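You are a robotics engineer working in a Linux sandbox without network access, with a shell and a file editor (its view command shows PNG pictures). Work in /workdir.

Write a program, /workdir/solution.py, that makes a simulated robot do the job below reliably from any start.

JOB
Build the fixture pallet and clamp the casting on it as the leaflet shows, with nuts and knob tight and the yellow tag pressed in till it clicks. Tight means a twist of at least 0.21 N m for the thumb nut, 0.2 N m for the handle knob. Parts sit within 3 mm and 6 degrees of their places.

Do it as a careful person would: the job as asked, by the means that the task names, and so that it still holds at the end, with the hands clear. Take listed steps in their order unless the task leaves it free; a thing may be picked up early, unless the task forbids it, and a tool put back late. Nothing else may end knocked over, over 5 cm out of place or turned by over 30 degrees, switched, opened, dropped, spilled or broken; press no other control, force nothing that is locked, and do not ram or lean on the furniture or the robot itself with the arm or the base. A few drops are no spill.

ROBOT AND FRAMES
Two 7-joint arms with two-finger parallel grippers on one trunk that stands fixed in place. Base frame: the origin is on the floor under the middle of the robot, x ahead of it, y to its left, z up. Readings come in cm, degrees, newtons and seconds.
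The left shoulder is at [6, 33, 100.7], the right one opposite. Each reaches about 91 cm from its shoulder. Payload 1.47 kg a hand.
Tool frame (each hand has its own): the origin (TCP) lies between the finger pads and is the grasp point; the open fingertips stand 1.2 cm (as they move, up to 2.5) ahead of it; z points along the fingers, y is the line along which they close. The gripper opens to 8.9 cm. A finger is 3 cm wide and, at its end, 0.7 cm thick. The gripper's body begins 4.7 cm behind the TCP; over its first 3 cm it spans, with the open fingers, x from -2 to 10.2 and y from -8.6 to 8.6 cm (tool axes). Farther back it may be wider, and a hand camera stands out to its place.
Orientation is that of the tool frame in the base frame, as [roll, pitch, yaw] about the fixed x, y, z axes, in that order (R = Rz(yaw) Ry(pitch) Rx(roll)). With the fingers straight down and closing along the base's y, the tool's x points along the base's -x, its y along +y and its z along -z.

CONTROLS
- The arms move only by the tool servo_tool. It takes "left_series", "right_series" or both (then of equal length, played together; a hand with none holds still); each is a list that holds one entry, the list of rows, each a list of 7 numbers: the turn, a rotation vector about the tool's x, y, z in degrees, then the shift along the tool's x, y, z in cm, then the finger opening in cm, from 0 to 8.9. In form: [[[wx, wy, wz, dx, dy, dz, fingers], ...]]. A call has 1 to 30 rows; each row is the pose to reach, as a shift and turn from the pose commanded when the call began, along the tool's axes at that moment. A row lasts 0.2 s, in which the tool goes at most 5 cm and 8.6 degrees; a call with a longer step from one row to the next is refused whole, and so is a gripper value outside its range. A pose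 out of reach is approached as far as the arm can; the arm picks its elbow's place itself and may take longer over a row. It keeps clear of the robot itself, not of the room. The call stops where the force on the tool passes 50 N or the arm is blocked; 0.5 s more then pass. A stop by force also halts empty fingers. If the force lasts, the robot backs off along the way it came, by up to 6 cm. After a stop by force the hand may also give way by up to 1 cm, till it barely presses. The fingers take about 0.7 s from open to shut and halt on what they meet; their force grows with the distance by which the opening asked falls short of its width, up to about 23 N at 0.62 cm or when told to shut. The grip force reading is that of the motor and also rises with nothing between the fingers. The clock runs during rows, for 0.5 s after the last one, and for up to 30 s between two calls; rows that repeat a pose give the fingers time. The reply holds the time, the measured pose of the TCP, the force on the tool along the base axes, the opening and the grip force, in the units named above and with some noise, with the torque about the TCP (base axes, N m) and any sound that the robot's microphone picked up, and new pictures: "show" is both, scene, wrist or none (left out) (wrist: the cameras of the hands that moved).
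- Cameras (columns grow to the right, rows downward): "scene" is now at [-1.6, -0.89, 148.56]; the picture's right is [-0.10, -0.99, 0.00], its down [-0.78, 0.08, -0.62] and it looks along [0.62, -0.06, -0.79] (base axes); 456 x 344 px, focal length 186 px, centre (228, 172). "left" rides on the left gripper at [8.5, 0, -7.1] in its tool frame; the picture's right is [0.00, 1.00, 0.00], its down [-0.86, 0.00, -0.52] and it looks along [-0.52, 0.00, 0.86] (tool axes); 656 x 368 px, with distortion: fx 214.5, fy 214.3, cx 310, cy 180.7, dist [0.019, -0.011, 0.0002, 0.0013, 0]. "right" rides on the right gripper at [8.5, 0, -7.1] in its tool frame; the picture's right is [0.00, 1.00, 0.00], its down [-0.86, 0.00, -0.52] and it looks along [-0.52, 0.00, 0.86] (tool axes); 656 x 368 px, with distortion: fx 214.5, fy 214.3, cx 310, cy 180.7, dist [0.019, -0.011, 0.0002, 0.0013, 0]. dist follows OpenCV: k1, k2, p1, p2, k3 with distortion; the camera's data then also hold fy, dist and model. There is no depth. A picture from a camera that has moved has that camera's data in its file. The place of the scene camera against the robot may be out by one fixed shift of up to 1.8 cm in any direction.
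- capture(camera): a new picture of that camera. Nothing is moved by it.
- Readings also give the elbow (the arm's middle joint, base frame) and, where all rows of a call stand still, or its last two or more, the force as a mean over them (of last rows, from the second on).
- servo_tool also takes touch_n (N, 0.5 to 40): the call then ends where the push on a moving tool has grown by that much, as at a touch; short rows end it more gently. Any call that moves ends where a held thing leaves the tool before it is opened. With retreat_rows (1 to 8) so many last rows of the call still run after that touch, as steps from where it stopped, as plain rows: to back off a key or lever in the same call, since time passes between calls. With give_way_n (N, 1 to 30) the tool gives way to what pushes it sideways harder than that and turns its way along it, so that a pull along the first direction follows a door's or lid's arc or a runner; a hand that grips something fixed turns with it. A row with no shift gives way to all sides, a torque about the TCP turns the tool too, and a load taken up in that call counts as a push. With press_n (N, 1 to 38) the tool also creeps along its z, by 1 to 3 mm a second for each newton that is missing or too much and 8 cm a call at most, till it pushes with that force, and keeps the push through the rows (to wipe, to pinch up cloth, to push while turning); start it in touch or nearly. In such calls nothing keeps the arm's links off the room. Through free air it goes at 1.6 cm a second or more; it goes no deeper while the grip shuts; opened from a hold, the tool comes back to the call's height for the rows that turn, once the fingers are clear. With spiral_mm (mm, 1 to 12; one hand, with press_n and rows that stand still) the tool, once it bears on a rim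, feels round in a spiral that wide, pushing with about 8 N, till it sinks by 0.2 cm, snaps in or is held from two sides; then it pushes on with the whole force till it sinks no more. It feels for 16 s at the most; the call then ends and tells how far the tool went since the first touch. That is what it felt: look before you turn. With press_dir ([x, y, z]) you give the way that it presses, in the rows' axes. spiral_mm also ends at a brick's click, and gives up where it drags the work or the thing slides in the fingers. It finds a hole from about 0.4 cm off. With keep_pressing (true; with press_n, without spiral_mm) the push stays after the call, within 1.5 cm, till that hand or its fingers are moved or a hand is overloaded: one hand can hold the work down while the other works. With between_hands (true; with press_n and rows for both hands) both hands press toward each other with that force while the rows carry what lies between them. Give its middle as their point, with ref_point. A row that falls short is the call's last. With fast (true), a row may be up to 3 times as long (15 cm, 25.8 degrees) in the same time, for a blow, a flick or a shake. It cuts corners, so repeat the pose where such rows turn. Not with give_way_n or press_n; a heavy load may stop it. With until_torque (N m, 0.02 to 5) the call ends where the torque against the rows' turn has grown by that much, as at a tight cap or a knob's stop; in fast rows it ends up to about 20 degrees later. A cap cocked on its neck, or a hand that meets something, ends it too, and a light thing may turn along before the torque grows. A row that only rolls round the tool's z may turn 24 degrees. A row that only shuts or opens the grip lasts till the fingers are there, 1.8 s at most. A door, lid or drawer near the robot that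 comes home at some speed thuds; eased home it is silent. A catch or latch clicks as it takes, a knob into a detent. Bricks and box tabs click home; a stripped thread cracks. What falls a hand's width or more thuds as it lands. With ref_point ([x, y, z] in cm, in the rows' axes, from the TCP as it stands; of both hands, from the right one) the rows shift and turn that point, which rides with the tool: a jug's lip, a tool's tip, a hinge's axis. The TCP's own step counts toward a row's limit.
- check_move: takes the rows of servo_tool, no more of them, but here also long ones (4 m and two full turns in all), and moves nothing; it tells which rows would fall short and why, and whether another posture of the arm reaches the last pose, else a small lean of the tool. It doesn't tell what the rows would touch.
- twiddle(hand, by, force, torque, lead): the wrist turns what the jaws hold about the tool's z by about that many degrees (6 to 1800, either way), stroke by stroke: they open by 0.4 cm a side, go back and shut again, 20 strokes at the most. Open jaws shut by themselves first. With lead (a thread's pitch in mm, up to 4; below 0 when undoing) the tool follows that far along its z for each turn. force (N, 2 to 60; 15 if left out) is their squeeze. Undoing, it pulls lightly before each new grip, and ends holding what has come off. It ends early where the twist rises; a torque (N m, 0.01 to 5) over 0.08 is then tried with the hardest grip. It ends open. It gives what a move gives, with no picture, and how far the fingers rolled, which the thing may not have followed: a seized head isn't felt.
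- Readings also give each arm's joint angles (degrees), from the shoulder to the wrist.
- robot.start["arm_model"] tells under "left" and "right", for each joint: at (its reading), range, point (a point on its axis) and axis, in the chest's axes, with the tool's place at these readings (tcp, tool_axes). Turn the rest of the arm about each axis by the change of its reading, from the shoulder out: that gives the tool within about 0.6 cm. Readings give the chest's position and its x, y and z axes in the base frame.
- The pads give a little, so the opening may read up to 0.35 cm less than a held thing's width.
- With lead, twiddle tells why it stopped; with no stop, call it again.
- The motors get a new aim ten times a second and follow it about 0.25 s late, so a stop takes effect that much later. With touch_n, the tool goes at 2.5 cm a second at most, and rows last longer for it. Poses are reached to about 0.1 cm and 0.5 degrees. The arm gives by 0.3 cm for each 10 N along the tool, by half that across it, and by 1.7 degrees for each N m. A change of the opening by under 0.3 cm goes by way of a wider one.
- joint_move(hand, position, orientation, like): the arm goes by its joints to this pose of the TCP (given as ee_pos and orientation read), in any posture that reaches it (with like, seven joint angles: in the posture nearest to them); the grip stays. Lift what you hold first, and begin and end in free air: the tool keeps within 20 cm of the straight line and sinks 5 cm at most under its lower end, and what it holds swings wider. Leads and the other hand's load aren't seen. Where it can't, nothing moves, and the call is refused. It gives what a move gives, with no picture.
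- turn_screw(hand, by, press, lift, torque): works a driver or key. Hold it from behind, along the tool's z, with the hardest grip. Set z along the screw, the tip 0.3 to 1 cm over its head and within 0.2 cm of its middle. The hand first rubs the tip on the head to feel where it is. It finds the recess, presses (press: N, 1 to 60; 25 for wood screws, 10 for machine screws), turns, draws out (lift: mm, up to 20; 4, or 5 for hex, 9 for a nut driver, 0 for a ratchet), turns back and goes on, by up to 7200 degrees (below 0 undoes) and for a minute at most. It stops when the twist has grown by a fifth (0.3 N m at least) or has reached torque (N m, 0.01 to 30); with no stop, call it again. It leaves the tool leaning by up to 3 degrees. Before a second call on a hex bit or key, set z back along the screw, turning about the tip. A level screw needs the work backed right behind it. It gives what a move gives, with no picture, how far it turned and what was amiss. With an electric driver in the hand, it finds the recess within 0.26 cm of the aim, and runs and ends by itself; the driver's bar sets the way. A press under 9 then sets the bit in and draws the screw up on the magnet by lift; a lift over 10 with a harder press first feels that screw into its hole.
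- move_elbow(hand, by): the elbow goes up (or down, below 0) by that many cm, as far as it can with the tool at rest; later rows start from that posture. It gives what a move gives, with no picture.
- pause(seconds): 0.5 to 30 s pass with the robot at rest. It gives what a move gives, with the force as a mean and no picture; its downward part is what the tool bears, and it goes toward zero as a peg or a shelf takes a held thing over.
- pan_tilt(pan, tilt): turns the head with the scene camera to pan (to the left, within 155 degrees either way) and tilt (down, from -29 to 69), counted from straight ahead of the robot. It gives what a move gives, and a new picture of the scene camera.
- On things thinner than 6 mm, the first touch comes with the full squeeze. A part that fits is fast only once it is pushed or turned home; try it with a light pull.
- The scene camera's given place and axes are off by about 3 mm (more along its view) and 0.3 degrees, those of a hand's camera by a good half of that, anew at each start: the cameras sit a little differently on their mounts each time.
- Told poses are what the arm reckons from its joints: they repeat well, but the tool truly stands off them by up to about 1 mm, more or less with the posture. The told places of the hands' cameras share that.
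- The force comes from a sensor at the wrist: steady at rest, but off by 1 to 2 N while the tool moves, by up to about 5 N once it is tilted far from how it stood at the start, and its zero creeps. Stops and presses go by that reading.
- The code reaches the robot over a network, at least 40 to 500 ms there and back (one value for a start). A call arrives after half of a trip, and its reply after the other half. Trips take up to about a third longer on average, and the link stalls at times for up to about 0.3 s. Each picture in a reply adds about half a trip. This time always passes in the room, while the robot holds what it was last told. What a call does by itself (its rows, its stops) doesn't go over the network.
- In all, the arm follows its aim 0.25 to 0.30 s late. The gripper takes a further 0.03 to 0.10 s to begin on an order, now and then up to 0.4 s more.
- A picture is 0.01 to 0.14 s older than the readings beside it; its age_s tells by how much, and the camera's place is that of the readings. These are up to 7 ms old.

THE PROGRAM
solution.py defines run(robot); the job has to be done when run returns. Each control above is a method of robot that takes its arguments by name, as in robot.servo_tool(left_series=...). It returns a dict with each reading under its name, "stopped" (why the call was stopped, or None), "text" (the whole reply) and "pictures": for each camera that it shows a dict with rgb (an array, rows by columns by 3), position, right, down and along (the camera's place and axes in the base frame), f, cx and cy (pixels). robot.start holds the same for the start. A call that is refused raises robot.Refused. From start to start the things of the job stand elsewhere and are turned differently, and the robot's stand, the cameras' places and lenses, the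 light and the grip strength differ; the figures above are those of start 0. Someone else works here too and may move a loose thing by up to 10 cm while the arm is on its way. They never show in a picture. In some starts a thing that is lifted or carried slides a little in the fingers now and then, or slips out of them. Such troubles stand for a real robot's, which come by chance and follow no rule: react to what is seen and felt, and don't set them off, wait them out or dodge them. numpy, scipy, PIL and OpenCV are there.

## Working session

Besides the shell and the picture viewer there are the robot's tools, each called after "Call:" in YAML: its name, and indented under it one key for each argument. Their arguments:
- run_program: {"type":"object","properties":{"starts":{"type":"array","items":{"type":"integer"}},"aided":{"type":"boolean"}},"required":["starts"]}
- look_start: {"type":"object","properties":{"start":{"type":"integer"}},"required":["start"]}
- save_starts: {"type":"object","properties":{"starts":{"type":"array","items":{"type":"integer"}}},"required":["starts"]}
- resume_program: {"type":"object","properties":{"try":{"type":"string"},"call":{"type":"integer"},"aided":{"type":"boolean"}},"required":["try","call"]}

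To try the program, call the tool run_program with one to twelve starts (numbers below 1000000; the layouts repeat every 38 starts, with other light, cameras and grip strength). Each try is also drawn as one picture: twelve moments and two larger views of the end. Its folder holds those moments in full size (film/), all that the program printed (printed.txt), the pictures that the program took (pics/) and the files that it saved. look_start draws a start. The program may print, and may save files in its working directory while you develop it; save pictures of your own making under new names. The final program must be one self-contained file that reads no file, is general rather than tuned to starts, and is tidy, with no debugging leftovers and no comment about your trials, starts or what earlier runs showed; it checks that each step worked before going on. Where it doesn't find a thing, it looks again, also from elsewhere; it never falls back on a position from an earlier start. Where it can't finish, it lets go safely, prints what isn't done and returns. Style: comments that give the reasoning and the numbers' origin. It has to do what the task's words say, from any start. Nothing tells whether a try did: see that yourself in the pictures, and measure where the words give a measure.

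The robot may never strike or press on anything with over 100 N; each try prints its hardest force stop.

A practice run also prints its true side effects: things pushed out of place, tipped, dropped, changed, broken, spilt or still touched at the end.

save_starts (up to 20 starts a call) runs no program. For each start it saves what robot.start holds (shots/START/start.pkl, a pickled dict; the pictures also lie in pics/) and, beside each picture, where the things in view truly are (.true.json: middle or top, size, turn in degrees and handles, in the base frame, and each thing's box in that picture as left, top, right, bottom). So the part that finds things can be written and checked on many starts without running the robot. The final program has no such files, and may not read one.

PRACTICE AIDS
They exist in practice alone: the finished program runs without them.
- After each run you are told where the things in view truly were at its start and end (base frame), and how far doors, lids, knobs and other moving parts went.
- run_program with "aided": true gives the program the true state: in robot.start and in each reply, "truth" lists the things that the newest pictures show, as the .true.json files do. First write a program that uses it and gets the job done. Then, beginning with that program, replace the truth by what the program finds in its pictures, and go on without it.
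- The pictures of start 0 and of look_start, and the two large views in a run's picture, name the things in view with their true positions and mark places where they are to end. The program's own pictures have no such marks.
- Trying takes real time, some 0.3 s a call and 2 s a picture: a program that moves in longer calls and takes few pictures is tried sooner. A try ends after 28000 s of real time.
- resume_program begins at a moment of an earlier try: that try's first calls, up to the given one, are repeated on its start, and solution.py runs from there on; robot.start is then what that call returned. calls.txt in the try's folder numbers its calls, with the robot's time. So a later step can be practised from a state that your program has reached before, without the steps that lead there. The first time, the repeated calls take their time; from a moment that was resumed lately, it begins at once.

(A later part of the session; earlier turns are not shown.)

View /workdir/pics/a.png

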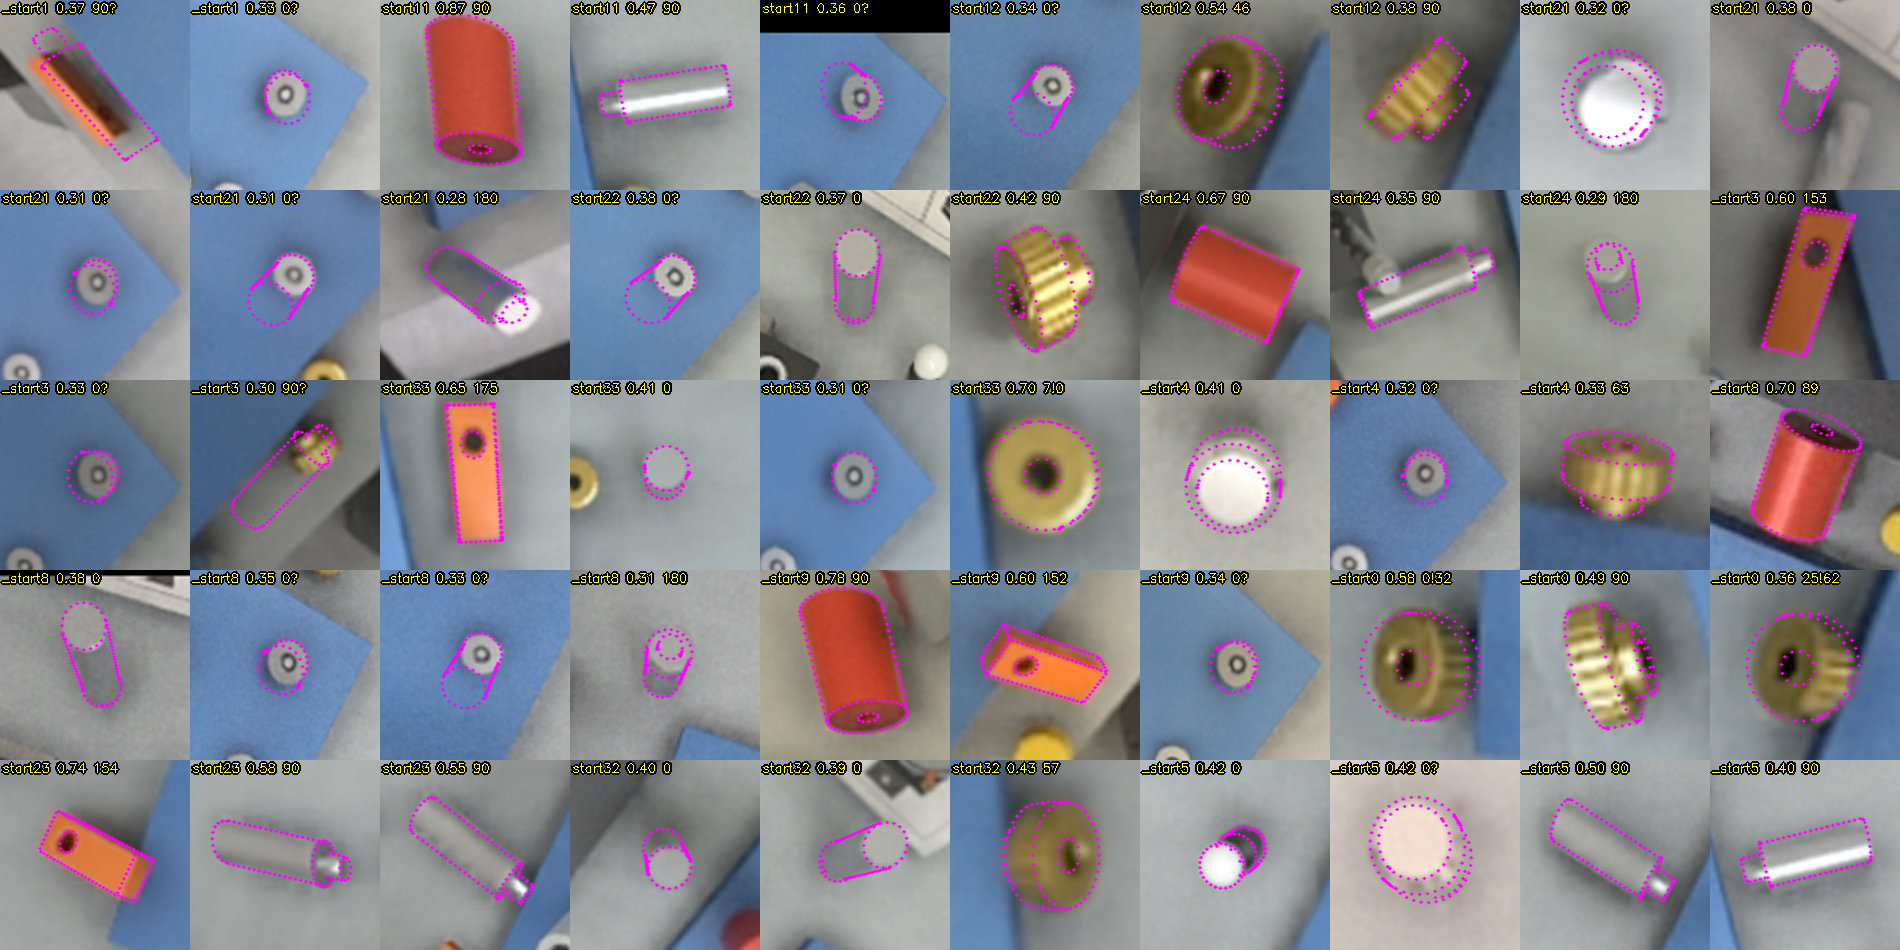

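```bash
cd /workdir; ls; ls src dev; wc -l src/*; cat src/1_base.py src/2_shapes.py
```

```text
dev
pics
runs
shots
solution.py
src
start0
dev:
base0.py
base1.py
cal14.pkl
cam.py
core.py
exp.py
lib.py
m1.py
m2.py
m3.py
m4.py
mos.py
t1.py
t10.py
t2.py
t3.py
t4.py
t5.py
t6.py
t7.py
t8.py
t9.py

src:
1_base.py
2_shapes.py
3_vision.py
4_world.py
5_find.py
  109 src/1_base.py
  127 src/2_shapes.py
  211 src/3_vision.py
   84 src/4_world.py
  310 src/5_find.py
  841 total
"""Builds the fixture pallet and clamps the casting on it, in the leaflet's order.

Lengths are in cm, angles in degrees and forces in N. A pose is a 4 x 4 matrix in the base frame.
"""
import itertools

import cv2
import numpy as np
from scipy.optimize import least_squares
from scipy.spatial.transform import Rotation

# ---------------------------------------------------------------- geometry

X, Y, Z = np.eye(3)
TABLE = 74.0                        # height of the table top
CAMERA = np.array([8.5, 0, -7.1])   # a hand's camera in its tool frame
RANDOM = np.random.default_rng(0)


def unit(v):
    return v / (np.linalg.norm(v, axis=-1, keepdims=True) + 1e-9)


def turn(vector):
    """The rotation matrix (or matrices) for a rotation vector in degrees."""
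    return Rotation.from_rotvec(vector, degrees=True).as_matrix()


def turn_of(matrix):
    return Rotation.from_matrix(matrix).as_rotvec(degrees=True)


def pose(place=(0, 0, 0), axes=np.eye(3)):
    """One pose, or a stack of them if places or axes are stacked."""
    place, axes = np.asarray(place, float), np.asarray(axes, float)
    T = np.zeros(np.broadcast_shapes(place.shape[:-1], axes.shape[:-2]) + (4, 4))
    T[..., :3, :3], T[..., :3, 3], T[..., 3, 3] = axes, place, 1
    return T


def spin(axis, degrees):
    """A pose that only turns."""
    return pose(axes=turn(np.multiply.outer(degrees, axis)))


def inverse(T):
    return np.linalg.inv(T)


def apply(T, points):
    return np.asarray(points) @ np.swapaxes(T[..., :3, :3], -1, -2) + T[..., None, :3, 3]


def angle(a, b):
    return np.degrees(np.arccos(np.clip(np.sum(unit(a) * unit(b), -1), -1, 1)))


def bearing(v):
    return np.degrees(np.arctan2(v[..., 1], v[..., 0]))


def wrap(degrees, period=360):
    return (degrees + period / 2) % period - period / 2


def align(a, b):
    """The shortest rotation vector that takes direction a to b."""
    return unit(np.cross(a, b)) * angle(a, b)[..., None]


def grid(*axes):
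    return np.stack(np.meshgrid(*axes, indexing='ij'), -1).reshape(-1, len(axes))


def span(low, high, step):
    return np.linspace(low, high, int(np.ceil((high - low) / step)) + 1)


def box_points(low, high, step):
    """Points on the faces of a box."""
    points = grid(*[span(a, b, step) for a, b in zip(low, high)])
    return points[(np.isclose(points, low) | np.isclose(points, high)).any(1)]


def circle(radius, z, count, x=0, y=0):
    a = np.arange(count) * 2 * np.pi / count
    return np.c_[x + radius * np.cos(a), y + radius * np.sin(a), np.full(count, z)]


def fingertip(opening):
    """How far the fingertips stand ahead of the TCP: they swing on links 5.5 long, from 2.5 to 1.2."""
    return np.sqrt(5.5 ** 2 - ((opening - 1.7) / 2) ** 2) - 3.0


def gripper_boxes(opening):
    """The hand as boxes (low corner, high corner) in the tool frame; pads and links come first."""
    g, t = opening / 2, fingertip(opening)
    finger = [((-1.2, g, t - 0.5), (1.2, g + 0.7, t)),              # the pad's end has cut corners
              ((-1.6, g, t - 1.1), (1.6, g + 0.7, t - 0.4)),
              ((-1.6, g, t - 4.4), (1.6, g + 1.25, t - 1.1)),
              ((-1.7, g, t - 5.6), (1.7, g + 2.7, t - 4.0)),        # knuckle and links
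              ((-1.9, min(g, 1.5), -7.0), (1.9, g + 4.3, t - 5.6))]
    mirrored = [((a[0], -b[1], a[2]), (b[0], -a[1], b[2])) for a, b in finger]
    body = [((-2.2, -5.2, -7.0), (2.2, 5.2, -4.7)),
            ((-5.8, -5.2, -14.0), (4.0, 5.2, -7.0)),
            ((4.0, -3.0, -11.5), (11.2, 3.0, -6.2)),                # camera
            ((-5.0, -5.0, -30.0), (5.0, 5.0, -14.0))]               # wrist
    return np.array(finger + mirrored + body)


# ---------------------------------------------------------------- the parts

class Shape:
    """A part's model, about the middle of its bounding box, with z as its axis.

    solids: cylinders (radius, bottom, top) and boxes ((half x, half y), bottom, top).
    rims: circles (radius, z) or (radius, z, x, y) that show as edges.
    inside: points that show the part's colour from any side.
    ball: (radius, z) of a sphere on the axis.  lines: straight edges other than those of the boxes.
    """

    def __init__(self, name, colour, solids, rims, inside, round=True, ball=None, lines=(), step=0.3):
        self.name, self.colour, self.solids, self.round, self.ball = name, colour, solids, round, ball
        self.inside = np.array(inside, float)
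        lines, surface = list(lines), []
        for size, low, high in solids:
            if np.ndim(size):
                corners = grid((-size[0], size[0]), (-size[1], size[1]), (low, high))
                lines += [(a, b) for a, b in itertools.combinations(corners, 2) if (a != b).sum() == 1]
                surface.append(box_points(corners[0], corners[-1], 0.8))
            else:
                # Seen from +x, as facing() arranges, a cylinder's sides lie at +-y.
                lines += [((0, y, low), (0, y, high)) for y in (-size, size) if round]
                surface += [circle(size, z, int(6 + 7 * size)) for z in span(low, high, 0.8)]
                surface += [circle(r, high, int(1 + 7 * r)) for r in np.arange(0, size, 0.9)]
        if ball:
            surface += [circle(ball[0] * np.cos(a), ball[1] + ball[0] * np.sin(a), 10) for a in (0, np.pi / 4, np.pi / 2)]
        self.surface = np.vstack(surface)
        self.radius = np.linalg.norm(self.surface, axis=1).max()
        self.low, self.high = self.surface[:, 2].min(), self.surface[:, 2].max()

        def ring(radius, middle, axes=np.eye(3)):
            points = circle(radius, 0, max(10, int(2 * np.pi * radius / step)))
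            return np.c_[points @ axes.T + middle, np.cross(Z, points) @ axes.T * 2 * np.pi / len(points)]

        # Each row of an outline is a point and the short step along the edge that it stands for.
        edges = [ring(radius, (*(middle or (0, 0)), z)) for radius, z, *middle in rims]
        for a, b in np.array(lines, float):
            n = int(np.ceil(np.linalg.norm(b - a) / step))
            edges.append([(*(a + (b - a) * (i + 0.5) / n), *((b - a) / n)) for i in range(n)])
        edges, outlines = np.vstack(edges), []
        for up, about in grid(np.arange(-90, 91, 6), [0] if round else np.arange(15, 360, 30)):
            towards = turn(Z * about) @ turn(Y * (90 - up))
            rows = np.vstack([edges, ring(ball[0], Z * ball[1], towards)]) if ball else edges
            rays = unit(20 * towards[:, 2] - rows[:, :3]) * np.geomspace(0.15, 6, 14)[:, None, None]
            outlines.append(rows[~self.holds(rows[:, :3] + rays, -0.07).any(0)])
        self.outlines = np.zeros((len(outlines), max(map(len, outlines)), 6), np.float32)
        for padded, rows in zip(self.outlines, outlines):
            padded[:len(rows)] = rows

    def holds(self, points, margin=0):
        """Which points, given in the part's frame, lie inside it."""
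        x, y, z = np.moveaxis(points, -1, 0)
        radius = np.hypot(x, y)
        within = [(z > low - margin) & (z < high + margin) &
                  ((abs(x) < size[0] + margin) & (abs(y) < size[1] + margin) if np.ndim(size) else radius < size + margin)
                  for size, low, high in self.solids]
        return np.any(within + ([np.hypot(radius, z - self.ball[1]) < self.ball[0] + margin] if self.ball else []), 0)

    def facing(self, poses, eye):
        """The poses, with round parts turned to face the eye, and which of the outlines shows from there."""
        local = np.einsum('nij,ni->nj', poses[:, :3, :3], eye - poses[:, :3, 3])
        up = np.round((180 - angle(local, Z)) / 6).astype(int)
        if not self.round:
            return poses, 12 * up + (bearing(local) // 30).astype(int) % 12
        (c, s), turned = unit(local[:, :2] + 1e-6).T[..., None], poses.copy()
        turned[..., 0], turned[..., 1] = c * poses[..., 0] + s * poses[..., 1], c * poses[..., 1] - s * poses[..., 0]
        return turned, up


def rings(radius, *heights):
    return np.vstack([circle(radius, z, 6) for z in heights])


# Colours by log red/green, log blue/green and log brightness against the table. The bounds are wide,
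# since cast and exposure differ from picture to picture.
COLOURS = {
    'red': lambda r, b, v: ramp(r, 0.5, 0.8) * ramp(b, -0.5, -0.35),
    'orange': lambda r, b, v: ramp(r, 0.3, 0.5) * ramp(-b, 0.15, 0.3),
    'yellow': lambda r, b, v: ramp(-b, 0.35, 0.7) * ramp(-r, -0.45, -0.3),
    'brass': lambda r, b, v: ramp(-b, 0.15, 0.35) * ramp(b, -1.15, -0.8) * ramp(-r, -0.45, -0.3),
    'olive': lambda r, b, v: ramp(-b, 0.02, 0.09) * ramp(-v, -0.15, 0.05) * ramp(b, -0.45, -0.3),
    'blue': lambda r, b, v: ramp(b - r, 0.3, 0.55),
    'dark': lambda r, b, v: ramp(-v, 0.35, 0.7),
    'steel': lambda r, b, v: ramp(r - b, -0.9, -0.6) * ramp(b - r, -0.6, -0.35) * ramp(v, -1.2, -0.85),
    'light': lambda r, b, v: ramp(-abs(b - r), -0.45, -0.25) * ramp(v, -0.6, -0.3),
}

# Sizes as measured with the hand cameras and the finger gap.
POST = Shape('rest post', 'steel', [(1.05, -2.2, 3.3), (0.58, -3.3, -2.2)],
             [(1.0, 3.28), (1.12, -2.15), (0.55, -3.3)], rings(0.4, -1.2, 0.6, 2.4, 3.2))
TAG = Shape('tag', 'yellow', [(1.2, -0.25, 0.85), (0.8, -0.85, -0.25)], [(1.15, 0.83), (1.17, -0.25), (0.78, -0.85)],
            np.vstack([rings(0.7, 0.4), rings(0.1, 0.7)]), step=0.2)
DATUM = Shape('datum ball', 'dark', [(0.9, -1.6, -0.1), (0.56, -2.7, -1.6), (0.3, -0.1, 1.0)],
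              [(0.88, -0.1), (0.88, -1.6), (0.55, -2.68)], rings(0.45, -1.5, -0.9), ball=(0.87, 1.82), step=0.2)
PILLAR = Shape('centre pillar', 'red', [(1.78, -2.3, 2.3)],
               [(r, z) for r in (1.77, 0.46) for z in (-2.28, 2.28)], rings(1.3, -1.8, 0, 1.8))
SPIGOT = Shape('locating spigot', 'light', [(3.95, -1.45, -0.3), (3.5, -0.3, 0.2), (1.7, 0.2, 1.45)],
               [(3.95, -1.45), (3.93, -0.32), (3.5, 0.2), (1.7, 0.2), (1.62, 1.42), (0.37, 1.42), (0.4, -1.45)],
               rings(2.6, 0), step=0.45)
NUT = Shape('thumb nut', 'brass', [(1.38, -0.2, 0.8), (0.82, -0.8, -0.2)],
            [(1.35, 0.72), (1.35, -0.17), (0.8, -0.78), (0.43, 0.76), (0.43, -0.78)],
            np.vstack([rings(1.05, 0.05, 0.55), rings(0.55, -0.55)]), step=0.22)
BLOCK = Shape('handle block', 'olive', [((4.7, 2.4), -1.1, 1.1)],
              [(0.48, z, x, 0) for x in (-3.2, 0, 3.2) for z in (-1.08, 1.08)],
              grid((-4, -1.6, 1.6, 4), (-1.6, 1.6), [0.5]), round=False, step=0.45)
KNOB = Shape('handle knob', 'steel', [(1.35, -0.2, 1.15), (1.0, 1.15, 1.55), (0.92, -1.55, -0.2)],
             [(1.0, 1.52), (1.33, 1.13), (1.32, -0.18), (0.92, -1.55)], rings(0.6, 1.0), step=0.22)
SLEEVE = Shape('clamp sleeve', 'steel', [(0.9, -4.45, 4.45)],
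               [(r, z) for r in (0.89, 0.44) for z in (-4.43, 4.43)], rings(0.4, -3, 0, 2.5))
LUGS = circle(10.3, 1.7, 10)
CASTING = Shape('casting', 'light', [(9.4, -1.7, -1.2)],
                [(10.0, 1.7), (9.1, 1.7), (4.0, -0.8), (4.72, -0.8)] + [(0.28, 1.7, x, y) for x, y, _ in LUGS],
                rings(6.5, -1), round=False, step=0.6)
FINGER = Shape('clamp finger', 'orange', [((2.4, 0.9), -0.5, 0.5)], [(0.45, z, -1.1, 0) for z in (-0.5, 0.5)],
               grid((-2.0, 0, 1, 2.0), (-0.5, 0.5), [0]), round=False, step=0.22)
WASHER = Shape('clamp washer', 'steel', [(1.15, -0.25, 0.25)],
               [(r, z) for r in (1.14, 0.48) for z in (-0.25, 0.25)], rings(0.8, 0), step=0.2)

RACK_HOLES = np.array([[12, 10.5], [4.5, 10.5], [4.5, 3.5], [4.5, -3.5], [4.5, -10.5], [-3, -10.5]])
RACK_PINS = grid((-11.5, 12), (-3.5, -10.5))
RACK = Shape('rack', 'blue', [((15.5, 13.5), -0.8, 0.8)], [(0.72, 0.8, x, y) for x, y in RACK_HOLES],
             grid(span(-14, 14, 4), span(-12, 12, 4), [0.8]), round=False, step=1.0)
LEAFLET = Shape('leaflet', 'light', [((15.4, 21), -0.05, 0.05)], [],
                grid((-14.5, -4.8, 13), span(-20.5, 20.5, 4), [0]), round=False, step=1.5)
```

```bash
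cd /workdir; cat src/3_vision.py src/4_world.py
```

```text
# ---------------------------------------------------------------- pictures

def ramp(value, low, high):
    return np.clip((value - low) / (high - low), 0, 1)


def blur(image, sigma):
    return cv2.GaussianBlur(image, (0, 0), sigma)


def sample(image, u, v):
    return cv2.remap(image, u.astype(np.float32), v.astype(np.float32), cv2.INTER_LINEAR)


import os
EW=eval(os.environ.get('EW','(0.7,0.4)'))
def edge_field(image):
    """Edge strength and direction as a vector at twice the angle, so that dark-on-light equals light-on-dark.

    It is divided by the contrast nearby: faint steel on the grey table then counts like orange on blue.
    """
    dx, dy = (cv2.Scharr(image, -1, *d, scale=1 / 32) for d in ((1, 0), (0, 1)))
    xx, xy, yy = ((a * b).sum(2) for a, b in ((dx, dx), (dx, dy), (dy, dy)))
    contrast = blur(xx + yy, 2.5) + 3 * np.median((xx + yy)[::4, ::4]) + 0.5
    return np.dstack([xx - yy, 2 * xy]) / (2 * contrast[..., None])


class View:
    """One picture, freed of distortion, with its camera's pose and the maps that shapes are matched against."""

    def __init__(self, picture, mount=None, opening=None):
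        self.K = np.array([[picture['f'], 0, picture['cx']], [0, picture.get('fy', picture['f']), picture['cy']],
                           [0, 0, 1.]])
        size = picture['rgb'].shape[1::-1]
        maps = cv2.initUndistortRectifyMap(self.K, np.array(picture.get('dist', [0] * 5), float), None, self.K,
                                           size, cv2.CV_32FC1)
        self.rgb = cv2.remap(np.asarray(picture['rgb']), *maps, cv2.INTER_CUBIC, borderMode=cv2.BORDER_REPLICATE)
        self.told = pose(picture['position'], np.transpose([picture['right'], picture['down'], picture['along']]))
        self.mount = np.eye(4) if mount is None else mount
        free = np.zeros(size[::-1], np.uint8)
        free[3:-3, 3:-3] = 1
        if opening is not None:
            free[-24:] = 0          # the gripper's body
            self.hide_fingers(free, opening)
        self.free = self.open = free      # free of the gripper; and also of tall things in the way
        self.maps = {}

    @property
    def pose(self):
        return self.told @ self.mount

    @property
    def eye(self):
        return self.pose[:3, 3]

    def hide_fingers(self, free, opening):
        axes = np.array([[0, 1, 0], [-0.857, 0, -0.515], [-0.515, 0, 0.857]])   # the camera in the tool frame
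        for low, high in gripper_boxes(opening)[:10]:
            q = (grid(*zip(low, high)) - CAMERA) @ axes.T @ self.K.T
            cv2.fillConvexPoly(free, cv2.convexHull(np.round(q[:, :2] / q[:, 2:]).astype(np.int32)), 0)
        free[:] = cv2.erode(free, np.ones((7, 7), np.uint8))

    def project(self, points, T=None):
        """Column, row and depth of points given in the base frame, or in the frames T."""
        M = (self.K @ inverse(self.pose)[:3] @ (np.eye(4) if T is None else T)).astype(np.float32)
        q = M[..., :3] @ np.swapaxes(np.asarray(points, np.float32), -1, -2) + M[..., 3:]
        depth = np.maximum(q[..., 2, :], 0.1)
        return q[..., 0, :] / depth, q[..., 1, :] / depth, depth

    def sees(self, points):
        u, v, depth = self.project(np.reshape(points, (-1, 3)))
        rows, columns = self.free.shape
        return (depth > 3) & (self.open[np.clip(v, 0, rows - 1).astype(int), np.clip(u, 0, columns - 1).astype(int)] > 0)

    def hide(self, bodies):
        self.open = self.free.copy()
        for points in bodies:
            u, v, depth = self.project(points)
            if depth.min() > 2:
                outline = cv2.convexHull(np.c_[u, v].astype(np.int32))
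                cv2.fillConvexPoly(self.open, outline, 0)
                cv2.polylines(self.open, [outline], True, 0, 5)

    def from_above(self, middle, half, scale):
        """Grey picture of a level square round middle; rows run along x and columns along y."""
        a = np.arange(-int(half * scale), int(half * scale) + 1) / scale
        u, v, _ = self.project(grid(a, a, [0]) + middle)
        return sample(self.rgb, u.reshape(len(a), -1), v.reshape(len(a), -1)).astype(np.float32).mean(2)

    def edges(self, softness):
        """Edges of brightness and, apart from them, of colour, which knows neither shadow nor glare."""
        if softness not in self.maps:
            if softness:
                self.maps[softness] = blur(self.edges(0), softness) * np.float32([np.hypot(1, softness / 1.1)] * 2 + [1])
            else:
                field = EW[0] * edge_field(blur(self.rgb.astype(np.float32), 0.7)) + EW[1] * edge_field(blur(self.balanced()[..., :2] * 150, 0.7))
                self.maps[0] = np.dstack([field * self.free[..., None], self.free]).astype(np.float32)
        return self.maps[softness]

    def balanced(self):
        """Log red/green, log blue/green and log brightness, each against the grey of the surroundings."""
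        if 'balanced' not in self.maps:
            r, g, b = cv2.split(np.log(blur(self.rgb.astype(np.float32), 0.7) + 8))
            planes = np.dstack([r - g, b - g, np.maximum(r, np.maximum(g, b))])
            some = planes[::4, ::4][self.free[::4, ::4] > 0]
            grey = some[(np.abs(some[:, 0] - some[:, 1]) < 0.4) & (some[:, 2] > 4.5)]
            self.maps['balanced'] = planes - (np.median(grey, 0) if len(grey) > 200 else np.float32([0, 0, 5.1]))
        return self.maps['balanced']

    def colour(self, name):
        """How well each pixel fits a colour, 0 to 1, paired with whether it is free of the gripper."""
        if name not in self.maps:
            fits = COLOURS[name](*cv2.split(self.balanced()))
            self.maps[name] = np.dstack([fits * self.free, self.free]).astype(np.float32)
        return self.maps[name]

    def redness(self):
        if 'redness' not in self.maps:
            self.maps['redness'] = np.dstack([blur(self.balanced()[..., 0], 1.0), self.free]).astype(np.float32)
        return self.maps['redness']

    def around(self, name):
        """The share of a colour and the density of edges round each pixel, and whether it is free."""
        if ('around', name) not in self.maps:
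            busy = blur(np.linalg.norm(self.edges(1.5)[..., :2], axis=2) ** 2, 6)
            self.maps['around', name] = np.dstack([blur(self.colour(name)[..., 0], 3), busy, self.free]).astype(np.float32)
        return self.maps['around', name]

    def forget(self):
        self.maps = {}


def match(shape, poses, views, softness=0, thin=1):
    """For each pose: how well the shape's outline lies on edges, how well its colour fits, and the pixels of outline seen."""
    sums = np.zeros((4, len(poses)))
    for view in views:
        shown = np.flatnonzero(view.sees(poses[:, :3, 3])) if len(poses) > 500 else np.arange(len(poses))
        for chunk in np.array_split(shown, len(shown) // 1000 + 1) if len(shown) else []:
            T, which = shape.facing(poses[chunk], view.eye)
            edges = shape.outlines[which, ::thin]
            u, v, depth = view.project(edges[..., :3], T)
            du, dv, _ = view.project(edges[..., :3] + edges[..., 3:], T)
            du, dv = du - u, dv - v
            length = np.hypot(du, dv) + 1e-6
            found = sample(view.edges(softness), u, v)
            weight = length * thin * (depth > 3)
            along = (found[..., 0] * (dv * dv - du * du) - found[..., 1] * 2 * du * dv) / length ** 2
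            sums[:2, chunk] += (weight * along).sum(1), (weight * found[..., 2]).sum(1)
            u, v, depth = view.project(shape.inside, T)
            sums[2:, chunk] += (sample(view.colour(shape.colour), u, v) / depth[..., None]).sum(1).T
    # The added 30 pixels of outline keep a scrap at the picture's border from scoring high.
    return sums[0] / (sums[1] + 30), sums[2] / (sums[3] + 1e-6), sums[1]


def warmth(shape, poses, views):
    """How clearly a lying steel bar stands out on both sides.

    Its outline drowns in its own shadow and glare, but it mirrors the room and so is some 3 % redder than the table.
    """
    radius, low, high = shape.solids[0]
    points = grid([0], np.array([-1.6, -0.45, 0.45, 1.6]) * radius, np.linspace(low + 0.3, high - 0.3, 6))
    sums = np.zeros((2, len(poses)))
    for view in views:
        shown = np.flatnonzero(view.sees(poses[:, :3, 3]))
        for chunk in np.array_split(shown, len(shown) // 5000 + 1) if len(shown) else []:
            u, v, depth = view.project(points, shape.facing(poses[chunk], view.eye)[0])
            red, free = np.moveaxis(sample(view.redness(), u, v).reshape(-1, 4, 6, 2), -1, 0)
            sides = np.clip((red[:, 1:3].mean(1, keepdims=True) - red[:, ::3]) / 0.025, -0.5, 1)
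            weight = free.min(1) / depth.mean(1, keepdims=True)
            sums[:, chunk] += (weight * (sides.mean(1) + sides.min(1)) / 2).sum(1), weight.sum(1)
    return sums[0] / (sums[1] + 0.05)


def merit(shape, poses, views, softness=0, thin=1, held=False):
    """About 0.5 to 0.9 for a part that is really there, and up to 0.35 for chance."""
    edge, colour, _ = match(shape, poses, views, softness, thin)
    score = edge + 0.6 * (np.minimum(colour, 0.85) - 0.85)
    if shape in (POST, SLEEVE) and abs(poses[0, 2, 2]) < 0.6 and not held:
        score += 0.5 * (warmth(shape, poses, views) - 0.35)
    return score


def fit(shape, start, views, reach, axes=np.eye(3), rounds=7, cost=None):
    """The best pose near start, by cross-entropy search, and its merit.

    reach holds the spreads of shift and turn along the given axes; a zero keeps that freedom fixed.
    cost gives a penalty for poses that are unlikely.
    """
    reach = np.array(reach, float)
    loose = np.flatnonzero(reach)
    mean, spread = np.zeros(len(loose)), np.diag(reach[loose] ** 2)
    pixel = min(np.linalg.norm(v.eye - start[:3, 3]) / v.K[0, 0] for v in views)
    lever = np.array([1, 1, 1] + [np.radians(shape.radius) * 0.6] * 3)[loose] / pixel

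    def moved(steps):
        full = np.zeros((len(steps), 6))
        full[:, loose] = steps
        return pose(start[:3, 3] + full[:, :3] @ axes.T, turn(full[:, 3:] @ axes.T) @ start[:3, :3])

    for left in range(rounds, 0, -1):
        pixels = np.sqrt(np.mean(np.diag(spread) * lever ** 2))
        softness = 0 if left < 3 or pixels < 1.5 else 1.5 if pixels < 4 else 3
        steps = RANDOM.multivariate_normal(mean, spread, 30 * len(loose))
        poses = moved(steps)
        score = merit(shape, poses, views, softness, 2 if softness else 1) - (cost(poses) if cost else 0)
        best = steps[np.argsort(-score)[:4 * len(loose)]]
        mean, spread = best.mean(0), 0.15 * spread + np.cov(best.T, bias=True)
    best = moved([mean])
    return best[0], merit(shape, best, views)[0] - (cost(best)[0] if cost else 0)


# ---------------------------------------------------------------- the pallet

PLATE = 77.2        # height of the pallet's top
# The bushes in the pallet's frame (x away from the robot), with the radii of their bright rings.
BUSHES = np.array([[7.4, 4.0, 0], [7.4, -4.0, 0], [-7.4, 4.0, 0], [-7.4, -4.0, 0], [10.6, -6.6, 0], [-10.4, 6.2, 0]])
BUSH_RINGS = [(0.62, 1.03)] * 5 + [(0.85, 1.25)]


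def peak(score):
    """Where a map is highest, to a fraction of a cell, counted from its middle; None if on its border."""
    i, j = np.unravel_index(score.argmax(), score.shape)
    if not (0 < i < score.shape[0] - 1 and 0 < j < score.shape[1] - 1):
        return None
    shift = [0.5 * (a - c) / (a - 2 * b + c - 1e-9) for a, b, c in (score[i - 1:i + 2, j], score[i, j - 1:j + 2])]
    return np.array([i, j]) + shift - (np.array(score.shape) - 1) / 2


def rough_pallet(scene):
    """The pallet within about 3 cm, as the dark plate with its tongue in the head's picture."""
    middle = np.array([60, 5, PLATE])
    template = np.ones((82, 47), np.float32)        # 2 cells a cm, centred on the plate
    template[16:66, 6:41] = template[5:16, 14:33] = 0
    score = cv2.matchTemplate(np.log(scene.from_above(middle, 48, 2) + 10), template[:72], cv2.TM_CCOEFF_NORMED)
    found = peak(score)
    if found is None or score.max() < 0.5:
        return None
    return pose(middle + np.r_[found / 2 + (2.5, 0), 0])


def sight_bushes(view, pallet, slack):
    """The pixels of the bushes that show whole within slack of where they are expected."""
    sightings = []
    for k, place in enumerate(apply(pallet, BUSHES)):
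        if view.sees(place + circle(1.6, 0, 6)).all() and angle(view.eye - place, Z) < 58:
            inner, outer = BUSH_RINGS[k]
            a = np.arange(-int(12 * outer + 5), int(12 * outer + 5) + 1) / 12
            radius = np.hypot(*np.meshgrid(a, a))
            template = blur(((radius > inner) & (radius < outer)).astype(np.float32), 1.2)
            score = cv2.matchTemplate(view.from_above(place, outer + 0.45 + slack, 12), template, cv2.TM_CCOEFF_NORMED)
            found = peak(score)
            if found is not None and score.max() > 0.8:
                u, v, _ = view.project([place + np.r_[found / 12, 0]])
                sightings.append((k, u[0], v[0]))
    return sightings


def small(step):
    """A pose from a shift and a turn."""
    return pose(step[:3], turn(step[3:6]))


def calibrate(views, pallet):
    """Finds the pallet and how each camera truly sits on its hand, from the bushes seen at many turns of the wrists.

    views maps each hand to its views, which get the corrected mounts. Returns the pallet, what each arm's own
    error adds to its place, and the number of sightings by the worse camera.
    """
    def unpack(v):
        return pose(pallet[:3, 3] + v[:3], turn(Z * v[3]) @ pallet[:3, :3]), v[4:16].reshape(2, 6), v[16:].reshape(2, 3)

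    def misses(v):
        place, mounts, errors = unpack(v)
        # The cameras are off by about 0.2 cm and 0.2 degrees, the arms by up to 0.1 cm, a sighting by 0.3 pixels.
        rows = [v[4:16] / 0.2, v[16:] / 0.06, [(place[2, 3] - PLATE) / 0.03]]
        for side, mount, error in zip(views, mounts, errors):
            for view, sightings in seen[side]:
                view.mount = small(mount)
                u, w, _ = view.project(apply(place, BUSHES[sightings[:, 0].astype(int)]) + error)
                rows += [(u - sightings[:, 1]) / 0.3, (w - sightings[:, 2]) / 0.3]
        return np.concatenate(rows)

    # Bushes lie 3.7 cm apart at the least, so first try starts that are near enough not to mix them up.
    starts = [pose(np.r_[shift, 0]) @ pallet for shift in grid((-3, -1.5, 0, 1.5, 3), (-1.5, 0, 1.5))]
    pallet = max(starts, key=lambda T: sum(len(sight_bushes(v, T, 1.1)) for side in views for v in views[side]))
    for slack in (1.3, 0.4):
        seen = {side: [(v, np.array(s)) for v in views[side] if (s := sight_bushes(v, pallet, slack))] for side in views}
        result = least_squares(lambda v: misses(v - 10), np.full(22, 10.), loss='soft_l1', diff_step=1e-3)
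        pallet, mounts, errors = unpack(result.x - 10)
        for side, mount in zip(views, mounts):
            for view in views[side]:
                view.mount = small(mount)
    return pallet, dict(zip(views, errors)), min(sum(len(s) for _, s in seen[side]) for side in views)
```

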